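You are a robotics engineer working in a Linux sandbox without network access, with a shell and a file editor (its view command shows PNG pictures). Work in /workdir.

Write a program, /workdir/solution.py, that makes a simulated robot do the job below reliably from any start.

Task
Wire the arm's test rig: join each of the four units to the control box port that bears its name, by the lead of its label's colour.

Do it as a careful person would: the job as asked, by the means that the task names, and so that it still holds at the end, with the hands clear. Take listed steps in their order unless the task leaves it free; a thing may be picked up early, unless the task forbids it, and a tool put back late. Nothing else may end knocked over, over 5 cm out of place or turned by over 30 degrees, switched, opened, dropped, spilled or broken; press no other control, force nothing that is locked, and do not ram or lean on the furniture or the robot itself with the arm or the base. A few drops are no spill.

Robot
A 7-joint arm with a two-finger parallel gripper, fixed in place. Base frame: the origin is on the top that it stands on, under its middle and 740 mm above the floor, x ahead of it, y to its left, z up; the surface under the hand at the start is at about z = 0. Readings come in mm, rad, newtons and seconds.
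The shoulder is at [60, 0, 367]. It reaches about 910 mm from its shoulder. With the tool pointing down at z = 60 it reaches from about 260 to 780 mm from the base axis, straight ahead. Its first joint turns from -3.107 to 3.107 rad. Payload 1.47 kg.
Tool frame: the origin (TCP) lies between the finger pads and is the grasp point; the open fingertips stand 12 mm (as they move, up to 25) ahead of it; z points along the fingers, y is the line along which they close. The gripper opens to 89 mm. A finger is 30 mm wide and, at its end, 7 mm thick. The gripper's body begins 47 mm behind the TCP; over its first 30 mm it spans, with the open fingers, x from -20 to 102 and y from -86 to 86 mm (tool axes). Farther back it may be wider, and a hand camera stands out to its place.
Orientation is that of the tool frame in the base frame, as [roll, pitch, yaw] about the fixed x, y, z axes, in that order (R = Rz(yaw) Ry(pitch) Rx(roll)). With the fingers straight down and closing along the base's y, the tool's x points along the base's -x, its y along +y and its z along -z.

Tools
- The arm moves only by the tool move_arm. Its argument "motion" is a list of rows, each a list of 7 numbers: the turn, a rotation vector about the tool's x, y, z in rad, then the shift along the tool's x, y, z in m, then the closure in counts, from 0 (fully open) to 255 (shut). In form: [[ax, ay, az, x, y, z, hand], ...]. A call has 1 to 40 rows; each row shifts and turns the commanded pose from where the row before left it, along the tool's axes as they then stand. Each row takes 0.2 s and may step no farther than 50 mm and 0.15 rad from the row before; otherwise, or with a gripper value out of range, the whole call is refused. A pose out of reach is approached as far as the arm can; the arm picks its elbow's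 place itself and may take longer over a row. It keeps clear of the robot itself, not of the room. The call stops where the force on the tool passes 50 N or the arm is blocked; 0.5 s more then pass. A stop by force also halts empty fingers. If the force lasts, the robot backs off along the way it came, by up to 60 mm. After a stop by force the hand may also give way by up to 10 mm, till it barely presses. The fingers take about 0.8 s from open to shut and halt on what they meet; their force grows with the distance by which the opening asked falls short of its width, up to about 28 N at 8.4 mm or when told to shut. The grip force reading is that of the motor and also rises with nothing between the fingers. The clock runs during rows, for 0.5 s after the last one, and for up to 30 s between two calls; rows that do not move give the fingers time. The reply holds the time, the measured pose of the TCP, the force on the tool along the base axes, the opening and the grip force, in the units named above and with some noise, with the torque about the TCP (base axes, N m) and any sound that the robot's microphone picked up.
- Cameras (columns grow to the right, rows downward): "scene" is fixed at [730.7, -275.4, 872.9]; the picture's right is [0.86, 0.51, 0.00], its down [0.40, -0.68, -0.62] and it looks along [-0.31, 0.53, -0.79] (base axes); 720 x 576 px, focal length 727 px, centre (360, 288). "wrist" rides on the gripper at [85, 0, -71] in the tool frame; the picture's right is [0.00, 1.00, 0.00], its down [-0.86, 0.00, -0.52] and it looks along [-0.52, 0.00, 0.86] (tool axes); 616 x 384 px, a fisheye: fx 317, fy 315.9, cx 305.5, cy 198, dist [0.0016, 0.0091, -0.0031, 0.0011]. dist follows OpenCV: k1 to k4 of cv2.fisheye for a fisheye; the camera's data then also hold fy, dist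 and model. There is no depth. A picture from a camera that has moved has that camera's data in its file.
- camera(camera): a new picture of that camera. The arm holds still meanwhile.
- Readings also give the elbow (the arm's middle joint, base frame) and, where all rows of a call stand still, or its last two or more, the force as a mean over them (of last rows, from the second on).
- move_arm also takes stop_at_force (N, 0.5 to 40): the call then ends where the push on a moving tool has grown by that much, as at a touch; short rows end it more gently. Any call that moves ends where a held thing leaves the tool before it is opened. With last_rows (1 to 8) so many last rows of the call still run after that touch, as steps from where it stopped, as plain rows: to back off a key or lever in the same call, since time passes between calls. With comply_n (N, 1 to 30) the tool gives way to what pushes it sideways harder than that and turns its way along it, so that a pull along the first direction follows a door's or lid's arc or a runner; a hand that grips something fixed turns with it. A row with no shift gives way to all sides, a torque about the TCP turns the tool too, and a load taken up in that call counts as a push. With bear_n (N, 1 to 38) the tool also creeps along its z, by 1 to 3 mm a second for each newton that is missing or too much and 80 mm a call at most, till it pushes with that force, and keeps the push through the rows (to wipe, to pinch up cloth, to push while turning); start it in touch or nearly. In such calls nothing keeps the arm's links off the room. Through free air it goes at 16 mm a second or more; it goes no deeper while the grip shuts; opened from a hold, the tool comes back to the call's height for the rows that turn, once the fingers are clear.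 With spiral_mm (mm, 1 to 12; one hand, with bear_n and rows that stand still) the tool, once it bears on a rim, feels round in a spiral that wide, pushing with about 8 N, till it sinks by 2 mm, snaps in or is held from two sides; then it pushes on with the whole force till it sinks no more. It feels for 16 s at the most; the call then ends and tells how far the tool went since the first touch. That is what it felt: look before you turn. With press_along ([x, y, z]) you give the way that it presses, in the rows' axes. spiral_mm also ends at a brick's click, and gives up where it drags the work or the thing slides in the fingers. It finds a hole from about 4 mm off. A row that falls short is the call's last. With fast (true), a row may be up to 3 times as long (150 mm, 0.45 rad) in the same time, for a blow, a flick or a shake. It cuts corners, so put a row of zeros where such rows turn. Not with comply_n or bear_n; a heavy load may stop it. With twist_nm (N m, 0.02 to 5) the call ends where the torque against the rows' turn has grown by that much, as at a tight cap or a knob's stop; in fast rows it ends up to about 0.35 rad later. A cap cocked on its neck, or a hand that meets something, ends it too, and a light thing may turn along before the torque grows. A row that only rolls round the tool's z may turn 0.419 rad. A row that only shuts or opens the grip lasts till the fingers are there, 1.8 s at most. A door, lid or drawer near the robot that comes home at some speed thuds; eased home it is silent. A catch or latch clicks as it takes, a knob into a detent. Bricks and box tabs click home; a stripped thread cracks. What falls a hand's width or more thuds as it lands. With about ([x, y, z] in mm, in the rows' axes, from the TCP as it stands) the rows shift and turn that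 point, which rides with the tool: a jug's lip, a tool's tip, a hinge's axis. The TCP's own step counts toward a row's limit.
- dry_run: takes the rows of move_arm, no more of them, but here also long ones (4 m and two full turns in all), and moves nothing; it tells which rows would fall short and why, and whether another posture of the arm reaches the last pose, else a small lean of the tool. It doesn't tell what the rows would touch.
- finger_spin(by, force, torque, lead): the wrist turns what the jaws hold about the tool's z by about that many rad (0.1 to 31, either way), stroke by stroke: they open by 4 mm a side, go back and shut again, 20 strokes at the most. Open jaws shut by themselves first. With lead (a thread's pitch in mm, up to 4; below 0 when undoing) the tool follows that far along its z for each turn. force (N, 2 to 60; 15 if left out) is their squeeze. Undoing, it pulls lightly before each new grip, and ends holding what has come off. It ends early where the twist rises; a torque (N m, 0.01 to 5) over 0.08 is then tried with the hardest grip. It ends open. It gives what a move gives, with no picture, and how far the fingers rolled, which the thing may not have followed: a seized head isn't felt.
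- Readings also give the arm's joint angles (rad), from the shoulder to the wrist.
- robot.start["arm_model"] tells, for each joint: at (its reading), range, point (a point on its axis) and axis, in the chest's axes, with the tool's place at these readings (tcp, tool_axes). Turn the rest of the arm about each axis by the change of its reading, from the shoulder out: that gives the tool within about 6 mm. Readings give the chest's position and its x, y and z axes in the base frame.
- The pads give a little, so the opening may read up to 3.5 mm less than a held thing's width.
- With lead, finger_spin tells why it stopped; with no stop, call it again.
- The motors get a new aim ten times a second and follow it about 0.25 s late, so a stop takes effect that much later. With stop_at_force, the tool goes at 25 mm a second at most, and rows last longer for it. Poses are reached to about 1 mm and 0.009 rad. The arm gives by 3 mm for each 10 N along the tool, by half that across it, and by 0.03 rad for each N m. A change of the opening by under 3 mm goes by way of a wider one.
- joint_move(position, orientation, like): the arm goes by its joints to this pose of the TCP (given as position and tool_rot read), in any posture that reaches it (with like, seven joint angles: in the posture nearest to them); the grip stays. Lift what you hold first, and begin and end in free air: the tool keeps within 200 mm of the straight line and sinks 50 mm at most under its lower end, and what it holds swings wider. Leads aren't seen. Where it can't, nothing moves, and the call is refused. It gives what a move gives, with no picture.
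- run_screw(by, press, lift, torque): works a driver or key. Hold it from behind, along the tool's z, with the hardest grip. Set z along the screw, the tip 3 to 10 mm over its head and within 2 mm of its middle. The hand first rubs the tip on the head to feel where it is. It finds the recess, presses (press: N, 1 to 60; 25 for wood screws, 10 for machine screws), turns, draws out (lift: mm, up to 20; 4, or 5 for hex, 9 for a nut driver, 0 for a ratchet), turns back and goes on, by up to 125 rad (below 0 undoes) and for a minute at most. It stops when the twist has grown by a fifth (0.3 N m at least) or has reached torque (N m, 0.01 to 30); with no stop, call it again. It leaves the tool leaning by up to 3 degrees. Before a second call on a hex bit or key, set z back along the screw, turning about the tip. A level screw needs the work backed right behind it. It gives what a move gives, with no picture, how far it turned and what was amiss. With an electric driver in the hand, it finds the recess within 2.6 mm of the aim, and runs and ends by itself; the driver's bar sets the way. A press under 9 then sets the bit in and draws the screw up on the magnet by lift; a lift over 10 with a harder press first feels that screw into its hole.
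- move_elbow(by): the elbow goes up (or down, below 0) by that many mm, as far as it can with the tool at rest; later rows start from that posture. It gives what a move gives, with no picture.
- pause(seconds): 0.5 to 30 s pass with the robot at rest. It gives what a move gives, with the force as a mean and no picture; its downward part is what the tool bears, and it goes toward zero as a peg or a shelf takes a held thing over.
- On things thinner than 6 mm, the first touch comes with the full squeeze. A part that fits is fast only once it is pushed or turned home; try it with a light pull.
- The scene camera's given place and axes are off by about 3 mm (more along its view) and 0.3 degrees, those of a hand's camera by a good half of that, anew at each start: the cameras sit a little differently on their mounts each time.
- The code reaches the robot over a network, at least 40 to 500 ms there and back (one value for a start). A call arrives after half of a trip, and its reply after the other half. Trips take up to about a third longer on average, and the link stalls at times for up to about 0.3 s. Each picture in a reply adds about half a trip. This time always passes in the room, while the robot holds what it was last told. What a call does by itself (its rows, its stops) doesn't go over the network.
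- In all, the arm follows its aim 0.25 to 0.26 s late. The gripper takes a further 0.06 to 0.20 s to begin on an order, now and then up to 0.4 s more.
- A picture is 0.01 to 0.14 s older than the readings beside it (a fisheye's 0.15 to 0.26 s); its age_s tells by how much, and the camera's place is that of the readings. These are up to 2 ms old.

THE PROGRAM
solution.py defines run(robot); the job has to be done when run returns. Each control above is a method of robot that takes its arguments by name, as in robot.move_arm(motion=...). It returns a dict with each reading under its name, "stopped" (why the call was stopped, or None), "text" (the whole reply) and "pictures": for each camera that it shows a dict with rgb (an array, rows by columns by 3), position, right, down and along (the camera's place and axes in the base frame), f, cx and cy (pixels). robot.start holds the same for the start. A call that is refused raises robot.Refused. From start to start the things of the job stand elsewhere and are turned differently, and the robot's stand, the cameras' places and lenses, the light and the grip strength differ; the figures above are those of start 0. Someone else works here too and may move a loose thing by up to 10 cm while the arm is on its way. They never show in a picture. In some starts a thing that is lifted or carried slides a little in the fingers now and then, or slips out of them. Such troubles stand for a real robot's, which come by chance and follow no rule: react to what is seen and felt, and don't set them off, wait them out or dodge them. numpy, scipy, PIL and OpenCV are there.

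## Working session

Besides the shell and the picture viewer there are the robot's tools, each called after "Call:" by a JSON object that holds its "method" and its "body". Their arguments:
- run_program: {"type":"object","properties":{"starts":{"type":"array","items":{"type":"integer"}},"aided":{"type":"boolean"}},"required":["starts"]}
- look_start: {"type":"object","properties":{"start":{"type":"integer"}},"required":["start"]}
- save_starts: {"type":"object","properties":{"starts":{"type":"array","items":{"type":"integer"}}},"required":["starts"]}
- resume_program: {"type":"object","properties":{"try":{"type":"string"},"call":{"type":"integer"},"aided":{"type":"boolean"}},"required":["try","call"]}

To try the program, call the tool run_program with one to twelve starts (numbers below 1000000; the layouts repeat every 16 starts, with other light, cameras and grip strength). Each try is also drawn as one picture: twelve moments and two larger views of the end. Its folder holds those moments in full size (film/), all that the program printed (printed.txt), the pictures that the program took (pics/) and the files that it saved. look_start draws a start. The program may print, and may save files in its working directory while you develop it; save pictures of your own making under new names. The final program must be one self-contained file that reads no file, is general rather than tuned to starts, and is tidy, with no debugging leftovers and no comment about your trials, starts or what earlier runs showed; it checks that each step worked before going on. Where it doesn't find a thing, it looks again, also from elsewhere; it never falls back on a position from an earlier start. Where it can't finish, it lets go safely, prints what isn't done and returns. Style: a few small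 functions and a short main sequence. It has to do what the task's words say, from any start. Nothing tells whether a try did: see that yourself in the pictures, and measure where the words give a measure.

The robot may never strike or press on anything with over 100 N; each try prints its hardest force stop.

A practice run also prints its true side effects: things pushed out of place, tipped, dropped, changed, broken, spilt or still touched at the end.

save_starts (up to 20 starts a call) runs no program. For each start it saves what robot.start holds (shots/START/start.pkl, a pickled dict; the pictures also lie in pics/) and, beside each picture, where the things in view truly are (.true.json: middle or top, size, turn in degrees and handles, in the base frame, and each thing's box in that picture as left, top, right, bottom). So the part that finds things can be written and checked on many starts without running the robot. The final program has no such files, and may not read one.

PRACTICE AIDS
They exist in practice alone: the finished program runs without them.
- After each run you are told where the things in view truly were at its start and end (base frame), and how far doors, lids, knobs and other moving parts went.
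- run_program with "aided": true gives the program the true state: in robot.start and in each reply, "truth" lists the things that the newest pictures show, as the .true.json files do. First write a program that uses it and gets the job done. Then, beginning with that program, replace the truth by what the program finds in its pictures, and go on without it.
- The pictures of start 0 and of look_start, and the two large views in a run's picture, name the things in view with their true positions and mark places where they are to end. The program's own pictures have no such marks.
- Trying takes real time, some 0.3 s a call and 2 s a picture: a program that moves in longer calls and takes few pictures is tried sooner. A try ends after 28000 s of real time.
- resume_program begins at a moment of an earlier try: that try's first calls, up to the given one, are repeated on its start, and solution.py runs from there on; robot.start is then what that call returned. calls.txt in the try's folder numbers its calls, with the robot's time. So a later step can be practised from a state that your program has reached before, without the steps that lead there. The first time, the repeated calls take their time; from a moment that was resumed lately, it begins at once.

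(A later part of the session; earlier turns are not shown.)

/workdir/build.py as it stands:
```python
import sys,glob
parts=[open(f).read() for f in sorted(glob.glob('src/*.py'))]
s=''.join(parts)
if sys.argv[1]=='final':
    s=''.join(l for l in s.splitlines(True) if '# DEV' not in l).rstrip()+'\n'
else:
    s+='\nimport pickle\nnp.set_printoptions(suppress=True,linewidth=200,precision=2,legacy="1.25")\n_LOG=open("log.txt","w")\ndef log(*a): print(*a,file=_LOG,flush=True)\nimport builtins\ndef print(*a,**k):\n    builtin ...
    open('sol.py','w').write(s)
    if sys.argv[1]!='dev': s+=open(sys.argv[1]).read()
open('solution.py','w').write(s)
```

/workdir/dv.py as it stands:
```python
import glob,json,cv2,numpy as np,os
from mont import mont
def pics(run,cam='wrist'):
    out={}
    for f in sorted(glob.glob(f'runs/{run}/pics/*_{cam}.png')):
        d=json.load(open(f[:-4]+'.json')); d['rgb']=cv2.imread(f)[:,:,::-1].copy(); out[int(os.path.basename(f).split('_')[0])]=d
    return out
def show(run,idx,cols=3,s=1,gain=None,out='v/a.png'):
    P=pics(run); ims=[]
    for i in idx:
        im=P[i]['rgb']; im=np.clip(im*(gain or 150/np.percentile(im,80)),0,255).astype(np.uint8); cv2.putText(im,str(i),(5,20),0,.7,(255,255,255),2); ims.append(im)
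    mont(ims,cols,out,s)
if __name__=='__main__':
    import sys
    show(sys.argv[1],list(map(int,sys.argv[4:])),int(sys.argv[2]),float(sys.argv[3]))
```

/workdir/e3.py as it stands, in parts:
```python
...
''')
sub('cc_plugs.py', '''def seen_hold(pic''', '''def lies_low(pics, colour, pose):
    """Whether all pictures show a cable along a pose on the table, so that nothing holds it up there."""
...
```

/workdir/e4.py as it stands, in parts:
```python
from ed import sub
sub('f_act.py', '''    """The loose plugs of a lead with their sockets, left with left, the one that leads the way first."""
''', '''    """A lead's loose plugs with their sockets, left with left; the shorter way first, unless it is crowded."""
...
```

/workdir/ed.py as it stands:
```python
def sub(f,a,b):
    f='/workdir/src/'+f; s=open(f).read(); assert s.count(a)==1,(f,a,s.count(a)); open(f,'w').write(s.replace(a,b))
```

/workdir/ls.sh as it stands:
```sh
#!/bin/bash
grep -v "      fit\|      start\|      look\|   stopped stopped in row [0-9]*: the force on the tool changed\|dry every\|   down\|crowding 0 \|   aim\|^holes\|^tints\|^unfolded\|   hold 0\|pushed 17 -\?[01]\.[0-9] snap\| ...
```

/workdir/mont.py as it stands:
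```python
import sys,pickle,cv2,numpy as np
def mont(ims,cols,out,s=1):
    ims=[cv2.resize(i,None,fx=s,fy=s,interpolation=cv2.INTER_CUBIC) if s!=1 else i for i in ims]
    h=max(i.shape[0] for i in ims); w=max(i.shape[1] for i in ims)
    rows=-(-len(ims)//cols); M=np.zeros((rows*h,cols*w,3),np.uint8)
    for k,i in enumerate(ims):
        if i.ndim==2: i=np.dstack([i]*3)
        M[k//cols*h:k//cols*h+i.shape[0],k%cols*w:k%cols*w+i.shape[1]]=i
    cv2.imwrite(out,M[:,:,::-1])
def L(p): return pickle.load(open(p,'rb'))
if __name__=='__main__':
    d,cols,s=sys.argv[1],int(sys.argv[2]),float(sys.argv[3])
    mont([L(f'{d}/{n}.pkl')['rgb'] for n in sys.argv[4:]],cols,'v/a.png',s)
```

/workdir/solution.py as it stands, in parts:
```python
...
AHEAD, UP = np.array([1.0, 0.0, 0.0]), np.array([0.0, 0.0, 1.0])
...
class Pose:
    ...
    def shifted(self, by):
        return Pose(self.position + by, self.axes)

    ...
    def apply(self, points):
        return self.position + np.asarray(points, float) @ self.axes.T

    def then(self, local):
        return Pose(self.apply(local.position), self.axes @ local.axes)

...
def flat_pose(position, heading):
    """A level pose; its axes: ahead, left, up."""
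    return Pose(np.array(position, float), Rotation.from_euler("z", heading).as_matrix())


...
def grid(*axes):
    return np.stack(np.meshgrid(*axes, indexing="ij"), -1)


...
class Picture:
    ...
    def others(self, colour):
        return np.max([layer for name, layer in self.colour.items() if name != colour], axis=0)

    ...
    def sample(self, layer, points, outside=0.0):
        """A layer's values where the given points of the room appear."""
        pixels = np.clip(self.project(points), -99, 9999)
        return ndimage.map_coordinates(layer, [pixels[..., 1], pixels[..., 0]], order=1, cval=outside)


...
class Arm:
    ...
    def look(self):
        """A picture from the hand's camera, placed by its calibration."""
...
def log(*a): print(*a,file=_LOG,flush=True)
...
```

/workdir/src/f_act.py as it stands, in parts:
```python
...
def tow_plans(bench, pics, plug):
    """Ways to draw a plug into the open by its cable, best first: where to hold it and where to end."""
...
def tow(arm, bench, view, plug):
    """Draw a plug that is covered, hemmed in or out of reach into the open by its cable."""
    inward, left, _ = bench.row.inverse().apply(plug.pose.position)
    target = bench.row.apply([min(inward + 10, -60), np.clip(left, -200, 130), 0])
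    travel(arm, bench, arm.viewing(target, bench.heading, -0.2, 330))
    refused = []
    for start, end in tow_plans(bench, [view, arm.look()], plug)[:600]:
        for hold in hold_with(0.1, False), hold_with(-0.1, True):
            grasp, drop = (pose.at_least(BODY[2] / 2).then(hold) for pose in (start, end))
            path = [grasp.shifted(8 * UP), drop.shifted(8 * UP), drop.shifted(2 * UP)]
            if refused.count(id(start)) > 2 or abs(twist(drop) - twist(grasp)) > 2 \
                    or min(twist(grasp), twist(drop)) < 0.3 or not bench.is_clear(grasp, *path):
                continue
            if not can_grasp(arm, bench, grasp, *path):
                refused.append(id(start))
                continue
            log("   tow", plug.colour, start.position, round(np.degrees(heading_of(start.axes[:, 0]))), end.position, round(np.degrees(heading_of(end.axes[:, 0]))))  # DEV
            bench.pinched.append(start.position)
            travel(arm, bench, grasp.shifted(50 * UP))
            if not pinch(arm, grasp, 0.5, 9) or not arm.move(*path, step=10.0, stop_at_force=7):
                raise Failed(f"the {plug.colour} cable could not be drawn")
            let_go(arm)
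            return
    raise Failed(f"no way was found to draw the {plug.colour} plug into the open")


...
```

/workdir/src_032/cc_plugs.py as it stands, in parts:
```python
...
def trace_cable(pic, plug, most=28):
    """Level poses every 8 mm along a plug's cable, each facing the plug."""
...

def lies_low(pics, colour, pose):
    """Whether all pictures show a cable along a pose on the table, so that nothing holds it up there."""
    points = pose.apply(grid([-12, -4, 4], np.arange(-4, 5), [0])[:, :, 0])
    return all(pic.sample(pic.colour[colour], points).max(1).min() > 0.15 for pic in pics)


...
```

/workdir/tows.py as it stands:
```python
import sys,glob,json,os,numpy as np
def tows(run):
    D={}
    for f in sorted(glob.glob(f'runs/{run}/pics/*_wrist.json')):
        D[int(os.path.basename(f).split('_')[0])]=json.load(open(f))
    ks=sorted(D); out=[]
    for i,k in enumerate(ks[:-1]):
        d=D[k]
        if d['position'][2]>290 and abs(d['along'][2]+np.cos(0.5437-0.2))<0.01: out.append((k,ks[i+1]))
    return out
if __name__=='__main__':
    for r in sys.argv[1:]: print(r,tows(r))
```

View /workdir/v/a.png

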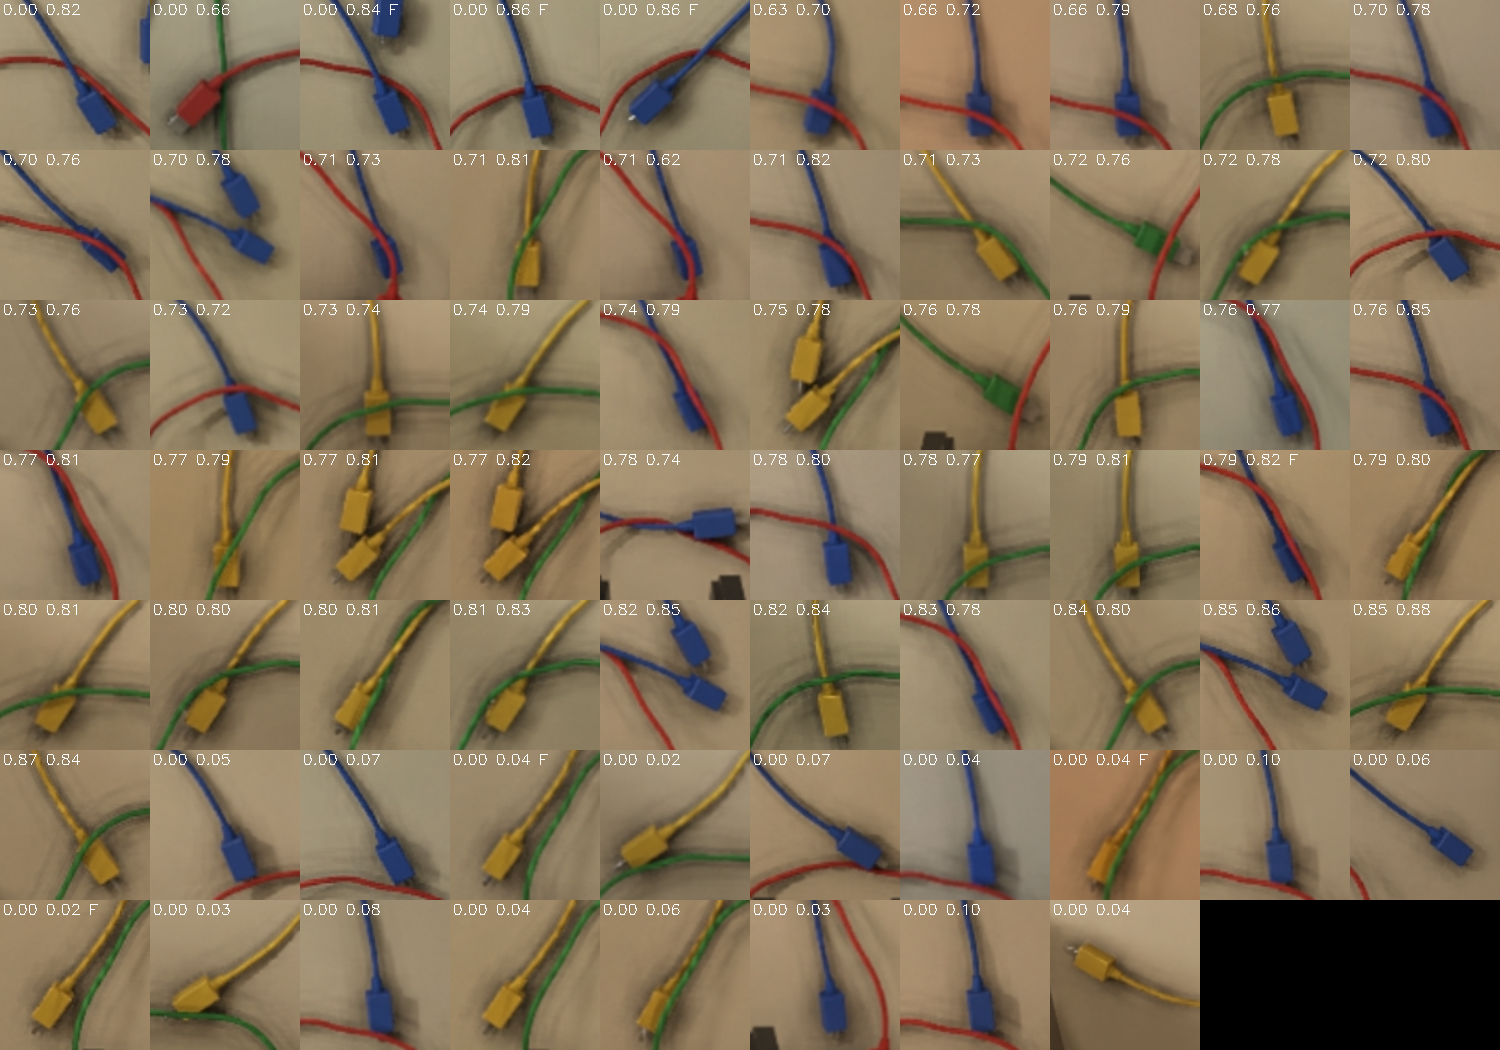

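```bash
cd /workdir && python3 - <<'EOF'
from ed import sub
sub('cc_plugs.py','''def lies_low(pics''','''def lies_on_lead(pic, plug):
    """Whether a plug or its cable lies on top of another lead, which then shows only on both sides of it."""
    poses = [plug.pose.then(flat_pose([x, 0, 0], 0)) for x in range(-24, 9, 8)] + trace_cable(pic, plug, 10)
    points = np.concatenate([pose.apply(grid(np.arange(8), np.arange(-12, 13), [0])[:, :, 0]) for pose in poses])
    across = pic.sample(pic.others(plug.colour), points).max(0)
    log("   across", across[12], across[:10].max(), across[15:].max())  # DEV
    return across[12] < 0.3 < min(across[:10].max(), across[15:].max())


def lies_low(pics''')
sub('f_act.py','''    refused = []
    for start, end in tow_plans(bench, [view, arm.look()], plug)[:600]:''','''    pic, refused = arm.look(), []
    lift = UP * (60 if lies_on_lead(pic, plug) else 8)      # dragged over a lead, the plug would hook it
    for start, end in tow_plans(bench, [view, pic], plug)[:600]:''')
sub('f_act.py','''            path = [grasp.shifted(8 * UP), drop.shifted(8 * UP), drop.shifted(2 * UP)]''','''            path = [grasp.shifted(lift), drop.shifted(lift), drop.shifted(2 * UP)]''')
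EOF
python3 build.py dev; python3 -c "import ast;ast.parse(open('solution.py').read())"
```

```text
(no output)
```

Call:
{"method": "run_program", "body": {"starts": [820012,820000,820028,820010]}}

```text
start 820012: the program ran to its end; ended at 624 s after 383 calls; force stops 0; side effects: none; picture: runs/035_start820012/film.png
truly, at the start (base frame, mm): red lead middle [353.0, 154.0, 3.0]; red plug middle [298.0, 262.0, 8.0], turned 5.0 degrees; red plug middle [387.0, 270.0, 8.0], turned 5.0 degrees; blue lead middle [301.0, 35.0, 3.0]; blue plug middle [258.0, 146.0, 8.0], turned -1.0 degrees; blue plug middle [348.0, 144.0, 8.0], turned -1.0 degrees; yellow lead middle [687.0, 110.0, 3.0]; yellow plug middle [709.0, 229.0, 8.0], turned 12.0 degrees; yellow plug middle [621.0, 211.0, 8.0], turned 12.0 degrees; green lead middle [505.0, 105.0, 3.0]; green plug middle [534.0, 223.0, 8.0], turned 8.0 degrees; green plug middle [445.0, 210.0, 8.0], turned 8.0 degrees
truly, at the end (base frame, mm): red lead middle [312.0, 224.0, 22.0]; red plug middle [196.0, 322.0, 45.0], turned 3.0 degrees; red plug middle [428.0, 322.0, 45.0], turned -1.0 degrees; blue lead middle [336.0, 213.0, 23.0]; blue plug middle [285.0, 321.0, 45.0], turned 0.0 degrees; blue plug middle [384.0, 321.0, 45.0], turned 0.0 degrees; yellow lead middle [565.0, 213.0, 23.0]; yellow plug middle [615.0, 323.0, 45.0], turned 0.0 degrees; yellow plug middle [516.0, 323.0, 45.0], turned 0.0 degrees; green lead middle [592.0, 225.0, 20.0]; green plug middle [705.0, 322.0, 44.0], turned 0.0 degrees; green plug middle [473.0, 322.0, 45.0], turned 1.0 degrees
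Setback: the blue cable could not be drawn.
All four leads are plugged in.

start 820000: the program ran to its end; ended at 660 s after 350 calls; force stops 0; side effects: none; picture: runs/035_start820000/film.png
truly, at the start (base frame, mm): red lead middle [361.0, 157.0, 4.0]; red plug middle [303.0, 277.0, 8.0], turned -15.0 degrees; red plug middle [390.0, 253.0, 8.0], turned -15.0 degrees; blue lead middle [315.0, 56.0, 4.0]; blue plug middle [264.0, 164.0, 8.0], turned 2.0 degrees; blue plug middle [354.0, 169.0, 8.0], turned 4.0 degrees; yellow lead middle [697.0, 84.0, 3.0]; yellow plug middle [740.0, 198.0, 8.0], turned 1.0 degrees; yellow plug middle [650.0, 196.0, 8.0], turned 1.0 degrees; green lead middle [496.0, 114.0, 3.0]; green plug middle [565.0, 213.0, 8.0], turned -13.0 degrees; green plug middle [478.0, 233.0, 8.0], turned -13.0 degrees
truly, at the end (base frame, mm): red lead middle [329.0, 229.0, 22.0]; red plug middle [195.0, 322.0, 45.0], turned 0.0 degrees; red plug middle [428.0, 322.0, 45.0], turned 0.0 degrees; blue lead middle [331.0, 214.0, 23.0]; blue plug middle [285.0, 321.0, 45.0], turned 0.0 degrees; blue plug middle [384.0, 320.0, 46.0], turned 0.0 degrees; yellow lead middle [564.0, 213.0, 23.0]; yellow plug middle [615.0, 323.0, 45.0], turned 0.0 degrees; yellow plug middle [516.0, 323.0, 45.0], turned 0.0 degrees; green lead middle [588.0, 226.0, 22.0]; green plug middle [705.0, 322.0, 45.0], turned 0.0 degrees; green plug middle [472.0, 322.0, 45.0], turned 0.0 degrees
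truly, parts that move: left wardrobe door turns from 0 (shut) to 100 (open) degrees: 0 at the start, 0 to 0 on the way, 0 at the end
All four leads are plugged in.

start 820028: the program ran to its end; ended at 730 s after 361 calls; force stops 0; side effects: none; picture: runs/035_start820028/film.png
truly, at the start (base frame, mm): red lead middle [353.0, 154.0, 3.0]; red plug middle [298.0, 262.0, 8.0], turned 5.0 degrees; red plug middle [387.0, 270.0, 8.0], turned 5.0 degrees; blue lead middle [301.0, 35.0, 3.0]; blue plug middle [258.0, 146.0, 8.0], turned -1.0 degrees; blue plug middle [348.0, 144.0, 8.0], turned -1.0 degrees; yellow lead middle [687.0, 110.0, 3.0]; yellow plug middle [709.0, 229.0, 8.0], turned 12.0 degrees; yellow plug middle [621.0, 211.0, 8.0], turned 12.0 degrees; green lead middle [505.0, 105.0, 3.0]; green plug middle [534.0, 223.0, 8.0], turned 8.0 degrees; green plug middle [445.0, 210.0, 8.0], turned 8.0 degrees
truly, at the end (base frame, mm): red lead middle [311.0, 225.0, 21.0]; red plug middle [195.0, 322.0, 45.0], turned 0.0 degrees; red plug middle [428.0, 322.0, 45.0], turned 0.0 degrees; blue lead middle [336.0, 213.0, 23.0]; blue plug middle [285.0, 321.0, 45.0], turned 0.0 degrees; blue plug middle [384.0, 321.0, 45.0], turned 0.0 degrees; yellow lead middle [564.0, 213.0, 23.0]; yellow plug middle [615.0, 323.0, 45.0], turned 0.0 degrees; yellow plug middle [516.0, 323.0, 45.0], turned 0.0 degrees; green lead middle [590.0, 226.0, 20.0]; green plug middle [705.0, 322.0, 45.0], turned 0.0 degrees; green plug middle [472.0, 322.0, 45.0], turned 0.0 degrees
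Setback: the blue cable could not be drawn.
All four leads are plugged in.

start 820010: the program ran to its end; ended at 618 s after 343 calls; force stops 0; side effects: none; picture: runs/035_start820010/film.png
truly, at the start (base frame, mm): red lead middle [475.0, 84.0, 5.0]; red plug middle [433.0, 197.0, 8.0], turned -3.0 degrees; red plug middle [523.0, 195.0, 8.0], turned -1.0 degrees; blue lead middle [235.0, 153.0, 3.0]; blue plug middle [206.0, 269.0, 8.0], turned -8.0 degrees; blue plug middle [296.0, 255.0, 8.0], turned -8.0 degrees; yellow lead middle [607.0, 124.0, 4.0]; yellow plug middle [709.0, 190.0, 8.0], turned -35.0 degrees; yellow plug middle [635.0, 242.0, 8.0], turned -35.0 degrees; green lead middle [552.0, 163.0, 4.0]; green plug middle [581.0, 280.0, 8.0], turned 7.0 degrees; green plug middle [492.0, 268.0, 8.0], turned 7.0 degrees
truly, at the end (base frame, mm): red lead middle [311.0, 223.0, 29.0]; red plug middle [195.0, 322.0, 45.0], turned 0.0 degrees; red plug middle [428.0, 322.0, 45.0], turned -1.0 degrees; blue lead middle [339.0, 213.0, 23.0]; blue plug middle [285.0, 321.0, 45.0], turned 0.0 degrees; blue plug middle [384.0, 321.0, 45.0], turned 0.0 degrees; yellow lead middle [563.0, 214.0, 23.0]; yellow plug middle [615.0, 323.0, 45.0], turned 0.0 degrees; yellow plug middle [516.0, 323.0, 45.0], turned 0.0 degrees; green lead middle [588.0, 225.0, 23.0]; green plug middle [705.0, 322.0, 45.0], turned 0.0 degrees; green plug middle [472.0, 322.0, 45.0], turned 0.0 degrees
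Setback: no way was found to draw the red plug into the open.
All four leads are plugged in.
```

```bash
cd /workdir && for s in 820012 820000 820028 820010; do echo == $s; grep -A14 "   across" $(find runs/035_start$s -name log.txt) | grep -v "start\|look\|dry\|fit " | grep "across\|tow\|Setb\|plans" | cut -c1-130; grep -B1 "could not be" $(find runs/035_start$s -name log.txt) | grep stopped | cut -c1-30,120-200; done; python3 - <<'EOF'
from tows import tows
from dv import pics
from mont import mont
import numpy as np,cv2
ims=[]
for run in ('035_start820012','035_start820028','035_start820000','035_start820010'):
    P=pics(run); a,b=tows(run)[0]
    nxt=[k for k in sorted(P) if k>a and P[k]['position'][2]>290][:2]
    for k in [a]+nxt:
        im=P[k]['rgb']; im=np.clip(im*(150/np.percentile(im,80)),0,255).astype(np.uint8); im=np.ascontiguousarray(im[0:270,140:520]); cv2.putText(im,f"{run[9:]}:{k}",(5,260),0,.6,(255,255,255),2); ims.append(im)
mont(ims,3,'v/a.png',1)
EOF
```

```text
== 820012
   across 0.0 0.76110595 0.8204284
   plans 24 961
   across 0.0 0.7897713 0.8316832
   plans 24 968
   across 0.7624494 0.7800237 0.8087319
== 820000
   across 0.0 0.6530997 0.780172
   across 0.69146484 0.7608657 0.74538594
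== 820028
   across 0.0 0.8558639 0.8346191
   plans 24 938
   across 0.0 0.815277 0.832311
   plans 24 952
   across 0.67646444 0.7779941 0.7666127
== 820010
   across 0.4649726 0.08782274 0.73705053
   plans 0 0
Setback: no way was found to draw the red plug into the open.
   across 0.78736585 0.8707317 0.84107536
```

View /workdir/v/a.png

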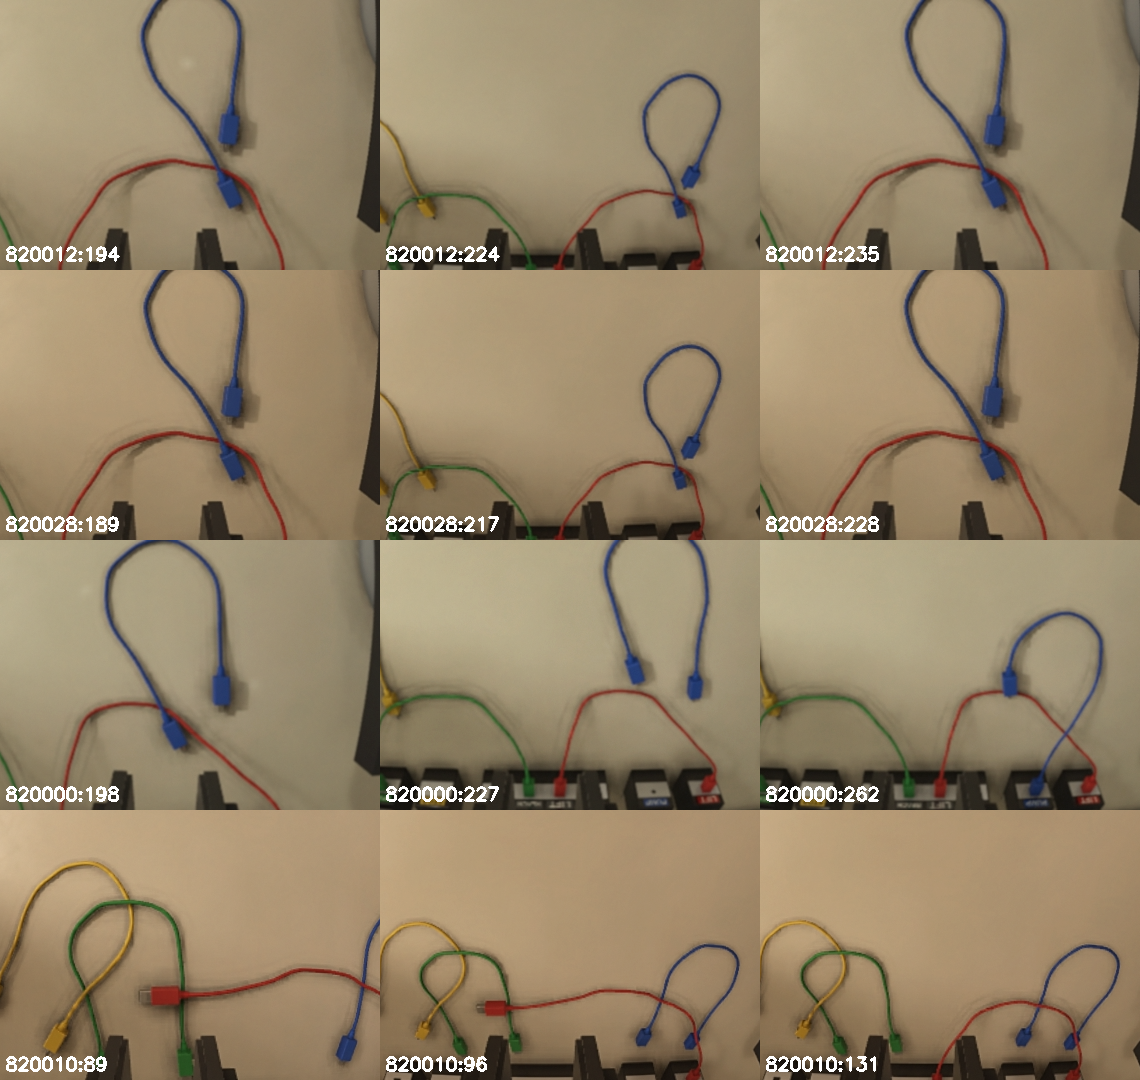

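```bash
cd /workdir && for s in 820012 820028; do echo == $s; grep -v "  start\|  look\|dry every\|  fit " $(find runs/035_start$s -name log.txt) | awk '/step.*blue/{f=1} f' | head -34 | grep -v "seat " | sed 's/stopped stopped in row/st/; s/the force on the tool changed by as much as was asked; the commanded pose now lies on the r//' | cut -c1-130; done; grep -v "  start\|  look\|dry every" $(find runs/035_start820010 -name log.txt) | grep -B14 "no way" | cut -c1-150
```

```text
== 820012
step 245.2 blue [253.21 209.45] 120 66 0 0.73
   hold 0
   crowding 13 [1, 4, 13]
   across 0.0 0.76110595 0.8204284
   plans 24 961
   tow blue [284.88 154.37   4.5 ] 123 [308.73  83.26   4.5 ] 112
   st 3: o [288.75 149.07  37.07] [1.2, -0.7, -0.6]
   down [ 0.23  0.33 11.2 ] [1.2, -0.7, -0.6]
   shut 24.8 0.0 [1.2, -0.7, -0.6]
Setback: the blue cable could not be drawn.
step 302.0 blue [253.92 208.73] 119 66 1 0.7
   hold 0
   crowding 13 [1, 4, 13]
   across 0.0 0.7897713 0.8316832
   plans 24 968
   tow blue [294.07 141.08   4.5 ] 126 [304.43  66.8    4.5 ] 107
   st 6: o [298.41 136.13  25.23] [0.1, -0.5, 0.8]
   down [ 0.38  0.44 -0.64] [0.1, -0.5, 0.8]
   shut 2.7 25.3 [0.6, -0.5, -0.1]
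step 346.8 blue [294.62 147.12] 95 66 2 0.71
   hold 0
   crowding 0 [0, 0, 0]
   probe 13.1 0.1
   st 6: o [295.77 137.6   27.11] [-0.8, 0.6, 0.8]
   down [ 0.18 -0.24 -0.58] [-0.8, 0.6, 0.8]
   shut 16.0 25.0 [-0.2, -0.2, 0.5]
== 820028
step 289.8 blue [253.27 208.82] 119 66 0 0.72
   hold 0
   crowding 13 [1, 4, 13]
   across 0.0 0.8558639 0.8346191
   plans 24 938
   tow blue [279.4  150.04   4.5 ] 122 [309.6   81.38   4.5 ] 114
   st 3: o [283.29 144.42  37.91] [-0.6, -0.5, 2.0]
   down [ 0.31  0.04 12.03] [-0.6, -0.5, 2.0]
   shut 24.9 0.0 [-0.6, -0.5, 2.0]
Setback: the blue cable could not be drawn.
step 356.3 blue [253.71 208.55] 118 66 1 0.72
   hold 0
   crowding 14 [1, 4, 14]
   across 0.0 0.815277 0.832311
   plans 24 952
   tow blue [293.21 140.42   4.5 ] 126 [317.42  69.43   4.5 ] 113
   st 6: o [297.62 134.67  25.46] [0.2, -0.2, 0.8]
   down [ 0.5  -0.31 -0.42] [0.2, -0.2, 0.8]
   shut 3.3 28.2 [0.4, -0.8, 0.7]
step 405.8 blue [296.79 146.4 ] 106 66 2 0.72
   hold 0
   crowding 0 [0, 0, 0]
   probe 12.9 0.0
   st 6: o [299.01 134.52  26.96] [-0.3, -0.2, 1.1]
   down [-0.09 -0.37 -0.73] [-0.3, -0.2, 1.1]
   shut 15.8 27.9 [-0.2, 0.4, 0.3]
   pushed 17 0.7 snap [-0.71 -0.29  0.38] [0.4, -1.7, -1.5] 16.1 87.0 roll 0.002 0.0
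      seat red 1.5 0.8
      fit red [513.68 197.28] 46.6 [(0.76, 4), (0.71, 0)]
step 99.9 red [513.68 197.28] 47 22 0 0.76
   hold 0
      fit red [514.05 196.81] 46.6 [(0.82, 4), (0.75, 0)]
      fit red [513.71 196.69] 47.1 [(0.8, 4), (0.77, 0)]
   crowding 9 [1, 4, 9]
   probe 12.9 0.0
   stopped stopped in row 5: the force on the tool changed by as much as was asked; the commanded pose now lies on the ro [506.43 188.83  34.42] [-0.3
   down [0.52 0.54 6.73] [-0.3, -0.2, 0.6]
   shut 25.4 0.0 [-0.3, -0.2, 0.6]
   across 0.4649726 0.08782274 0.73705053
   plans 0 0
Setback: no way was found to draw the red plug into the open.
```

```bash
cd /workdir && cp -r src src_036 && python3 build.py final && cp solution.py final_036.py && wc -l solution.py && grep -n "log(\|DEV\|FORCE_SEARCH\|open(\|pickle\|truth" solution.py; awk 'length>120' solution.py; python3 -c "import solution" && diff final_033.py solution.py
```

```text
1009 solution.py
28c28
< CABLE_SPAN = 350.0      # how far apart two places on a lead's ends may be taken
---
> CABLE_SPAN = 315.0      # how far a lead may be drawn out and still be slack
380a381,388
> def lies_on_lead(pic, plug):
>     """Whether a plug or its cable lies on top of another lead, which then shows only on both sides of it."""
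>     poses = [plug.pose.then(flat_pose([x, 0, 0], 0)) for x in range(-24, 9, 8)] + trace_cable(pic, plug, 10)
>     points = np.concatenate([pose.apply(grid(np.arange(8), np.arange(-12, 13), [0])[:, :, 0]) for pose in poses])
>     across = pic.sample(pic.others(plug.colour), points).max(0)
>     return across[12] < 0.3 < min(across[:10].max(), across[15:].max())
> 
> 
827,828c835,837
< def within_slack(bench, colour, place, used=0.0):
<     return all(np.linalg.norm(place - s.pose.apply([-40, 0, 0])) < CABLE_SPAN - used
---
> def within_slack(bench, colour, pose, used=0.0):
>     """Whether a lead stays slack from the socket that it is in to the back of fingers at a pose."""
>     return all(np.linalg.norm(pose.apply([-35, 0, 0]) - s.pose.apply([-40, 0, 0])) < CABLE_SPAN - used
858c867
<             if merit > -np.inf and within_slack(bench, plug.colour, end.position, 8 * i) and not strain(end) \
---
>             if merit > -np.inf and within_slack(bench, plug.colour, end, 8 * i) and not strain(end) \
860c869,870
<                 plans.append((worth + merit - 0.05 * distance, start, end))
---
>                 passage = min(room(np.linspace(start.position, end.position, 50)), 15)
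>                 plans.append((worth + merit + 4 * passage - 0.05 * distance, start, end))
869,870c879,881
<     refused = []
<     for start, end in tow_plans(bench, [view, arm.look()], plug)[:600]:
---
>     pic, refused = arm.look(), []
>     lift = UP * (60 if lies_on_lead(pic, plug) else 8)      # dragged over a lead, the plug would hook it
>     for start, end in tow_plans(bench, [view, pic], plug)[:600]:
873c884
<             path = [grasp.shifted(8 * UP), drop.shifted(8 * UP), drop.shifted(2 * UP)]
---
>             path = [grasp.shifted(lift), drop.shifted(lift), drop.shifted(2 * UP)]
891c902
<     room = room_map(view, bench, colour)
---
>     room, here = room_map(view, bench, colour), arm.pose.position
893,895c904,906
<              if np.linalg.norm(place - arm.pose.position) < 200 and within_slack(bench, colour, place)]
<     here = arm.pose.position
<     spot = max(spots, key=lambda s: resting_merit(bench, room, s) - 0.06 * np.linalg.norm(s.position - here))
---
>              if np.linalg.norm(place - here) < 200]
>     spot = max(spots, key=lambda s: (within_slack(bench, colour, s),
>                                      resting_merit(bench, room, s) - 0.06 * np.linalg.norm(s.position - here)))
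```

Call:
{"method": "run_program", "body": {"starts": [900000,900001,900002,900003,900004,900005,900006,900007]}}

```text
start 900000: the program ran to its end; ended at 675 s after 355 calls; force stops 0; side effects: none; picture: runs/036_start900000/film.png
truly, at the start (base frame, mm): red lead middle [361.0, 157.0, 4.0]; red plug middle [303.0, 277.0, 8.0], turned -15.0 degrees; red plug middle [390.0, 253.0, 8.0], turned -15.0 degrees; blue lead middle [315.0, 56.0, 4.0]; blue plug middle [264.0, 164.0, 8.0], turned 2.0 degrees; blue plug middle [354.0, 169.0, 8.0], turned 4.0 degrees; yellow lead middle [697.0, 84.0, 3.0]; yellow plug middle [740.0, 198.0, 8.0], turned 1.0 degrees; yellow plug middle [650.0, 196.0, 8.0], turned 1.0 degrees; green lead middle [496.0, 114.0, 3.0]; green plug middle [565.0, 213.0, 8.0], turned -13.0 degrees; green plug middle [478.0, 233.0, 8.0], turned -13.0 degrees
truly, at the end (base frame, mm): red lead middle [328.0, 229.0, 23.0]; red plug middle [195.0, 322.0, 45.0], turned 0.0 degrees; red plug middle [428.0, 322.0, 45.0], turned 0.0 degrees; blue lead middle [333.0, 213.0, 23.0]; blue plug middle [285.0, 321.0, 45.0], turned 0.0 degrees; blue plug middle [384.0, 321.0, 45.0], turned 0.0 degrees; yellow lead middle [565.0, 213.0, 23.0]; yellow plug middle [615.0, 323.0, 45.0], turned 0.0 degrees; yellow plug middle [516.0, 323.0, 45.0], turned 0.0 degrees; green lead middle [588.0, 226.0, 21.0]; green plug middle [705.0, 322.0, 45.0], turned 0.0 degrees; green plug middle [472.0, 322.0, 45.0], turned 0.0 degrees
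truly, parts that move: left wardrobe door turns from 0 (shut) to 100 (open) degrees: 0 at the start, 0 to 0 on the way, 0 at the end
All four leads are plugged in.

start 900001: the program ran to its end; ended at 546 s after 334 calls; force stops 0; side effects: none; picture: runs/036_start900001/film.png
truly, at the start (base frame, mm): red lead middle [397.0, 133.0, 3.0]; red plug middle [334.0, 236.0, 8.0], turned 10.0 degrees; red plug middle [422.0, 251.0, 8.0], turned 10.0 degrees; blue lead middle [298.0, 48.0, 3.0]; blue plug middle [204.0, 123.0, 8.0], turned 29.0 degrees; blue plug middle [283.0, 167.0, 8.0], turned 29.0 degrees; yellow lead middle [673.0, 124.0, 3.0]; yellow plug middle [741.0, 225.0, 8.0], turned -12.0 degrees; yellow plug middle [652.0, 243.0, 8.0], turned -12.0 degrees; green lead middle [543.0, 131.0, 3.0]; green plug middle [588.0, 243.0, 8.0], turned 0.0 degrees; green plug middle [498.0, 243.0, 8.0], turned 0.0 degrees
truly, at the end (base frame, mm): red lead middle [311.0, 226.0, 22.0]; red plug middle [195.0, 322.0, 45.0], turned 0.0 degrees; red plug middle [428.0, 322.0, 45.0], turned 0.0 degrees; blue lead middle [336.0, 213.0, 24.0]; blue plug middle [285.0, 320.0, 46.0], turned 0.0 degrees; blue plug middle [384.0, 320.0, 45.0], turned 0.0 degrees; yellow lead middle [565.0, 214.0, 22.0]; yellow plug middle [615.0, 323.0, 45.0], turned 0.0 degrees; yellow plug middle [516.0, 323.0, 45.0], turned 0.0 degrees; green lead middle [588.0, 225.0, 24.0]; green plug middle [705.0, 322.0, 45.0], turned 0.0 degrees; green plug middle [472.0, 322.0, 45.0], turned 1.0 degrees
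All four leads are plugged in.

start 900002: the program ran to its end; ended at 750 s after 412 calls; force stops 0; side effects: none; picture: runs/036_start900002/film.png
truly, at the start (base frame, mm): red lead middle [437.0, 153.0, 3.0]; red plug middle [354.0, 242.0, 8.0], turned 21.0 degrees; red plug middle [438.0, 274.0, 8.0], turned 21.0 degrees; blue lead middle [228.0, 94.0, 3.0]; blue plug middle [153.0, 187.0, 8.0], turned 17.0 degrees; blue plug middle [239.0, 213.0, 8.0], turned 17.0 degrees; yellow lead middle [758.0, 150.0, 3.0]; yellow plug middle [735.0, 269.0, 8.0], turned 33.0 degrees; yellow plug middle [659.0, 221.0, 8.0], turned 33.0 degrees; green lead middle [574.0, 116.0, 3.0]; green plug middle [601.0, 234.0, 8.0], turned 9.0 degrees; green plug middle [512.0, 220.0, 8.0], turned 9.0 degrees
truly, at the end (base frame, mm): red lead middle [311.0, 226.0, 22.0]; red plug middle [195.0, 322.0, 45.0], turned 0.0 degrees; red plug middle [428.0, 322.0, 45.0], turned 0.0 degrees; blue lead middle [335.0, 213.0, 23.0]; blue plug middle [285.0, 321.0, 45.0], turned 0.0 degrees; blue plug middle [384.0, 321.0, 45.0], turned 0.0 degrees; yellow lead middle [553.0, 215.0, 23.0]; yellow plug middle [615.0, 323.0, 45.0], turned 0.0 degrees; yellow plug middle [516.0, 323.0, 45.0], turned 0.0 degrees; green lead middle [587.0, 224.0, 25.0]; green plug middle [705.0, 322.0, 45.0], turned 0.0 degrees; green plug middle [472.0, 322.0, 45.0], turned 0.0 degrees
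truly, parts that move: left wardrobe door turns from 0 (shut) to 100 (open) degrees: 0 at the start, 0 to 0 on the way, 0 at the end
All four leads are plugged in.

start 900003: the program ran to its end; ended at 598 s after 374 calls; force stops 0; side effects: none; picture: runs/036_start900003/film.png
truly, at the start (base frame, mm): red lead middle [338.0, 149.0, 4.0]; red plug middle [356.0, 269.0, 8.0], turned -32.0 degrees; red plug middle [434.0, 222.0, 8.0], turned -31.0 degrees; blue lead middle [287.0, 157.0, 4.0]; blue plug middle [210.0, 250.0, 8.0], turned 17.0 degrees; blue plug middle [298.0, 275.0, 8.0], turned 18.0 degrees; yellow lead middle [632.0, 95.0, 3.0]; yellow plug middle [729.0, 167.0, 8.0], turned -32.0 degrees; yellow plug middle [653.0, 215.0, 8.0], turned -32.0 degrees; green lead middle [514.0, 122.0, 3.0]; green plug middle [581.0, 225.0, 8.0], turned -12.0 degrees; green plug middle [492.0, 240.0, 8.0], turned -10.0 degrees
truly, at the end (base frame, mm): red lead middle [312.0, 225.0, 22.0]; red plug middle [195.0, 322.0, 45.0], turned 0.0 degrees; red plug middle [428.0, 322.0, 45.0], turned 0.0 degrees; blue lead middle [332.0, 214.0, 23.0]; blue plug middle [285.0, 321.0, 45.0], turned 0.0 degrees; blue plug middle [384.0, 321.0, 45.0], turned 0.0 degrees; yellow lead middle [564.0, 213.0, 23.0]; yellow plug middle [615.0, 323.0, 45.0], turned 0.0 degrees; yellow plug middle [516.0, 323.0, 45.0], turned 0.0 degrees; green lead middle [588.0, 226.0, 21.0]; green plug middle [705.0, 322.0, 45.0], turned 0.0 degrees; green plug middle [472.0, 322.0, 45.0], turned 0.0 degrees
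truly, parts that move: left wardrobe door turns from 0 (shut) to 100 (open) degrees: 0 at the start, 0 to 0 on the way, 0 at the end
Setback: the hand could not be raised.
Setback: the hand could not be raised.
Setback: the hand could not be raised.
All four leads are plugged in.

start 900004: the program ran to its end; ended at 596 s after 365 calls; force stops 0; side effects: none; picture: runs/036_start900004/film.png
truly, at the start (base frame, mm): red lead middle [383.0, 100.0, 4.0]; red plug middle [327.0, 210.0, 8.0], turned 7.0 degrees; red plug middle [417.0, 215.0, 8.0], turned 5.0 degrees; blue lead middle [257.0, 111.0, 3.0]; blue plug middle [181.0, 203.0, 8.0], turned 17.0 degrees; blue plug middle [267.0, 230.0, 8.0], turned 17.0 degrees; yellow lead middle [734.0, 165.0, 3.0]; yellow plug middle [787.0, 274.0, 8.0], turned -4.0 degrees; yellow plug middle [697.0, 281.0, 8.0], turned -4.0 degrees; green lead middle [401.0, 152.0, 3.0]; green plug middle [461.0, 257.0, 8.0], turned -7.0 degrees; green plug middle [372.0, 269.0, 8.0], turned -8.0 degrees
truly, at the end (base frame, mm): red lead middle [312.0, 225.0, 24.0]; red plug middle [195.0, 323.0, 45.0], turned 0.0 degrees; red plug middle [428.0, 322.0, 45.0], turned 0.0 degrees; blue lead middle [337.0, 213.0, 22.0]; blue plug middle [285.0, 321.0, 45.0], turned 0.0 degrees; blue plug middle [384.0, 321.0, 45.0], turned 0.0 degrees; yellow lead middle [564.0, 213.0, 23.0]; yellow plug middle [615.0, 323.0, 45.0], turned 0.0 degrees; yellow plug middle [516.0, 323.0, 45.0], turned 0.0 degrees; green lead middle [589.0, 226.0, 21.0]; green plug middle [705.0, 322.0, 45.0], turned 0.0 degrees; green plug middle [472.0, 322.0, 44.0], turned 0.0 degrees
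truly, parts that move: left wardrobe door turns from 0 (shut) to 100 (open) degrees: 0 at the start, 0 to 0 on the way, 0 at the end
All four leads are plugged in.

start 900005: the program ran to its end; ended at 657 s after 398 calls; force stops 0; side effects: none; picture: runs/036_start900005/film.png
truly, at the start (base frame, mm): red lead middle [342.0, 169.0, 3.0]; red plug middle [297.0, 281.0, 8.0], turned 0.0 degrees; red plug middle [387.0, 281.0, 8.0], turned 0.0 degrees; blue lead middle [245.0, 96.0, 3.0]; blue plug middle [172.0, 190.0, 8.0], turned 18.0 degrees; blue plug middle [257.0, 215.0, 8.0], turned 10.0 degrees; yellow lead middle [638.0, 95.0, 3.0]; yellow plug middle [711.0, 190.0, 8.0], turned -16.0 degrees; yellow plug middle [625.0, 216.0, 8.0], turned -16.0 degrees; green lead middle [517.0, 99.0, 3.0]; green plug middle [556.0, 215.0, 8.0], turned 3.0 degrees; green plug middle [467.0, 209.0, 8.0], turned 4.0 degrees
truly, at the end (base frame, mm): red lead middle [312.0, 226.0, 21.0]; red plug middle [195.0, 322.0, 45.0], turned 0.0 degrees; red plug middle [428.0, 322.0, 45.0], turned 0.0 degrees; blue lead middle [336.0, 213.0, 23.0]; blue plug middle [285.0, 321.0, 45.0], turned 0.0 degrees; yellow lead middle [563.0, 214.0, 22.0]; yellow plug middle [615.0, 323.0, 45.0], turned 0.0 degrees; green lead middle [588.0, 225.0, 22.0]; green plug middle [705.0, 322.0, 45.0], turned -1.0 degrees; green plug middle [472.0, 322.0, 45.0], turned 0.0 degrees
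All four leads are plugged in.

start 900006: the program ran to its end; ended at 528 s after 330 calls; force stops 0; side effects: none; picture: runs/036_start900006/film.png
truly, at the start (base frame, mm): red lead middle [54.0, -422.0, 4.0]; red plug middle [127.0, -325.0, 8.0], turned -59.0 degrees; red plug middle [173.0, -403.0, 8.0], turned -59.0 degrees; blue lead middle [75.0, -221.0, 3.0]; blue plug middle [189.0, -185.0, 8.0], turned -95.0 degrees; blue plug middle [182.0, -275.0, 8.0], turned -95.0 degrees; yellow lead middle [-40.0, -688.0, 3.0]; yellow plug middle [77.0, -722.0, 8.0], turned -84.0 degrees; yellow plug middle [68.0, -632.0, 8.0], turned -84.0 degrees; green lead middle [73.0, -534.0, 5.0]; green plug middle [197.0, -553.0, 8.0], turned -56.0 degrees; green plug middle [147.0, -479.0, 8.0], turned -56.0 degrees
truly, at the end (base frame, mm): red lead middle [131.0, -330.0, 26.0]; red plug middle [222.0, -195.0, 45.0], turned -89.0 degrees; red plug middle [222.0, -428.0, 45.0], turned -90.0 degrees; blue lead middle [114.0, -343.0, 22.0]; blue plug middle [221.0, -285.0, 45.0], turned -90.0 degrees; blue plug middle [221.0, -384.0, 45.0], turned -90.0 degrees; yellow lead middle [113.0, -565.0, 25.0]; yellow plug middle [223.0, -615.0, 45.0], turned -90.0 degrees; yellow plug middle [223.0, -516.0, 45.0], turned -90.0 degrees; green lead middle [156.0, -550.0, 37.0]; green plug middle [222.0, -705.0, 45.0], turned -91.0 degrees; green plug middle [222.0, -472.0, 45.0], turned -89.0 degrees
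All four leads are plugged in.

start 900007: the program ran to its end; ended at 624 s after 393 calls; force stops 0; side effects: none; picture: runs/036_start900007/film.png
truly, at the start (base frame, mm): red lead middle [313.0, 150.0, 4.0]; red plug middle [338.0, 273.0, 8.0], turned -35.0 degrees; red plug middle [412.0, 213.0, 8.0], turned -30.0 degrees; blue lead middle [284.0, 128.0, 3.0]; blue plug middle [187.0, 197.0, 8.0], turned 35.0 degrees; blue plug middle [262.0, 247.0, 8.0], turned 28.0 degrees; yellow lead middle [595.0, 78.0, 3.0]; yellow plug middle [692.0, 150.0, 8.0], turned -32.0 degrees; yellow plug middle [616.0, 197.0, 8.0], turned -32.0 degrees; green lead middle [559.0, 179.0, 8.0]; green plug middle [599.0, 293.0, 8.0], turned 3.0 degrees; green plug middle [510.0, 287.0, 8.0], turned 3.0 degrees
truly, at the end (base frame, mm): red lead middle [313.0, 225.0, 21.0]; red plug middle [195.0, 322.0, 45.0], turned 1.0 degrees; red plug middle [428.0, 322.0, 45.0], turned 0.0 degrees; blue lead middle [323.0, 214.0, 22.0]; blue plug middle [285.0, 321.0, 45.0], turned 0.0 degrees; blue plug middle [384.0, 320.0, 44.0], turned 0.0 degrees; yellow lead middle [565.0, 213.0, 23.0]; yellow plug middle [615.0, 323.0, 45.0], turned 0.0 degrees; yellow plug middle [516.0, 323.0, 45.0], turned 0.0 degrees; green lead middle [588.0, 226.0, 24.0]; green plug middle [705.0, 322.0, 45.0], turned 0.0 degrees; green plug middle [472.0, 322.0, 45.0], turned 0.0 degrees
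All four leads are plugged in.
```

```bash
cd /workdir && ls runs/036_start900003 runs/036_start900003/film; sed -n 78,112p runs/036_start900003/calls.txt | cut -c1-200; grep -h "blocked\|SHORT" $(find runs/0{25,26,29,31,34,35}_* -name log.txt) | cut -c1-175 | sort | uniq -c | sort -rn | head -30
```

```text
runs/036_start900003:
calls.txt
film
film.png
pics
printed.txt
solution.py

runs/036_start900003/film:
00_0s.png
01_26s.png
02_52s.png
03_79s.png
04_104s.png
05_141s.png
06_197s.png
07_248s.png
08_315s.png
09_392s.png
10_487s.png
11_598s.png
78 121.5 s move_arm
79 122.5 s move_arm
80 126.2 s move_arm
81 127.6 s move_arm
82 129.6 s move_arm
83 130.7 s pause
84 130.8 s camera
85 132.6 s move_arm
86 133.6 s move_arm
87 134.4 s move_arm
88 135.2 s move_arm
89 135.9 s move_arm
90 136.9 s move_arm
91 137.7 s move_arm
92 138.5 s move_arm
93 139.2 s move_arm
94 140.4 s move_arm
95 141.4 s move_arm
96 142.2 s move_arm
97 142.9 s move_arm
98 146.8 s move_arm
99 147.9 s pause
100 148.1 s camera
101 151.3 s move_arm
102 152.4 s pause
103 152.6 s camera
104 155.2 s move_arm
105 156.3 s pause
106 156.4 s camera
107 159.8 s move_arm
108 160.9 s pause
109 161.1 s camera
110 165.3 s move_arm
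111 166.5 s joint_move
112 167.6 s pause
      2 Setback: the hand's way was blocked.
      1    stopped stopped in row 3: the arm was blocked (arm near the robot's body); the commanded pose is now the measured one [195.86 302.25  94.32] [0.6, 0.9, 0.6]
      1    stopped stopped in row 2: the arm was blocked (arm near the robot's body); the commanded pose is now the measured one [195.69 278.49 115.67] [-0.2, 0.1, -0.8]
```

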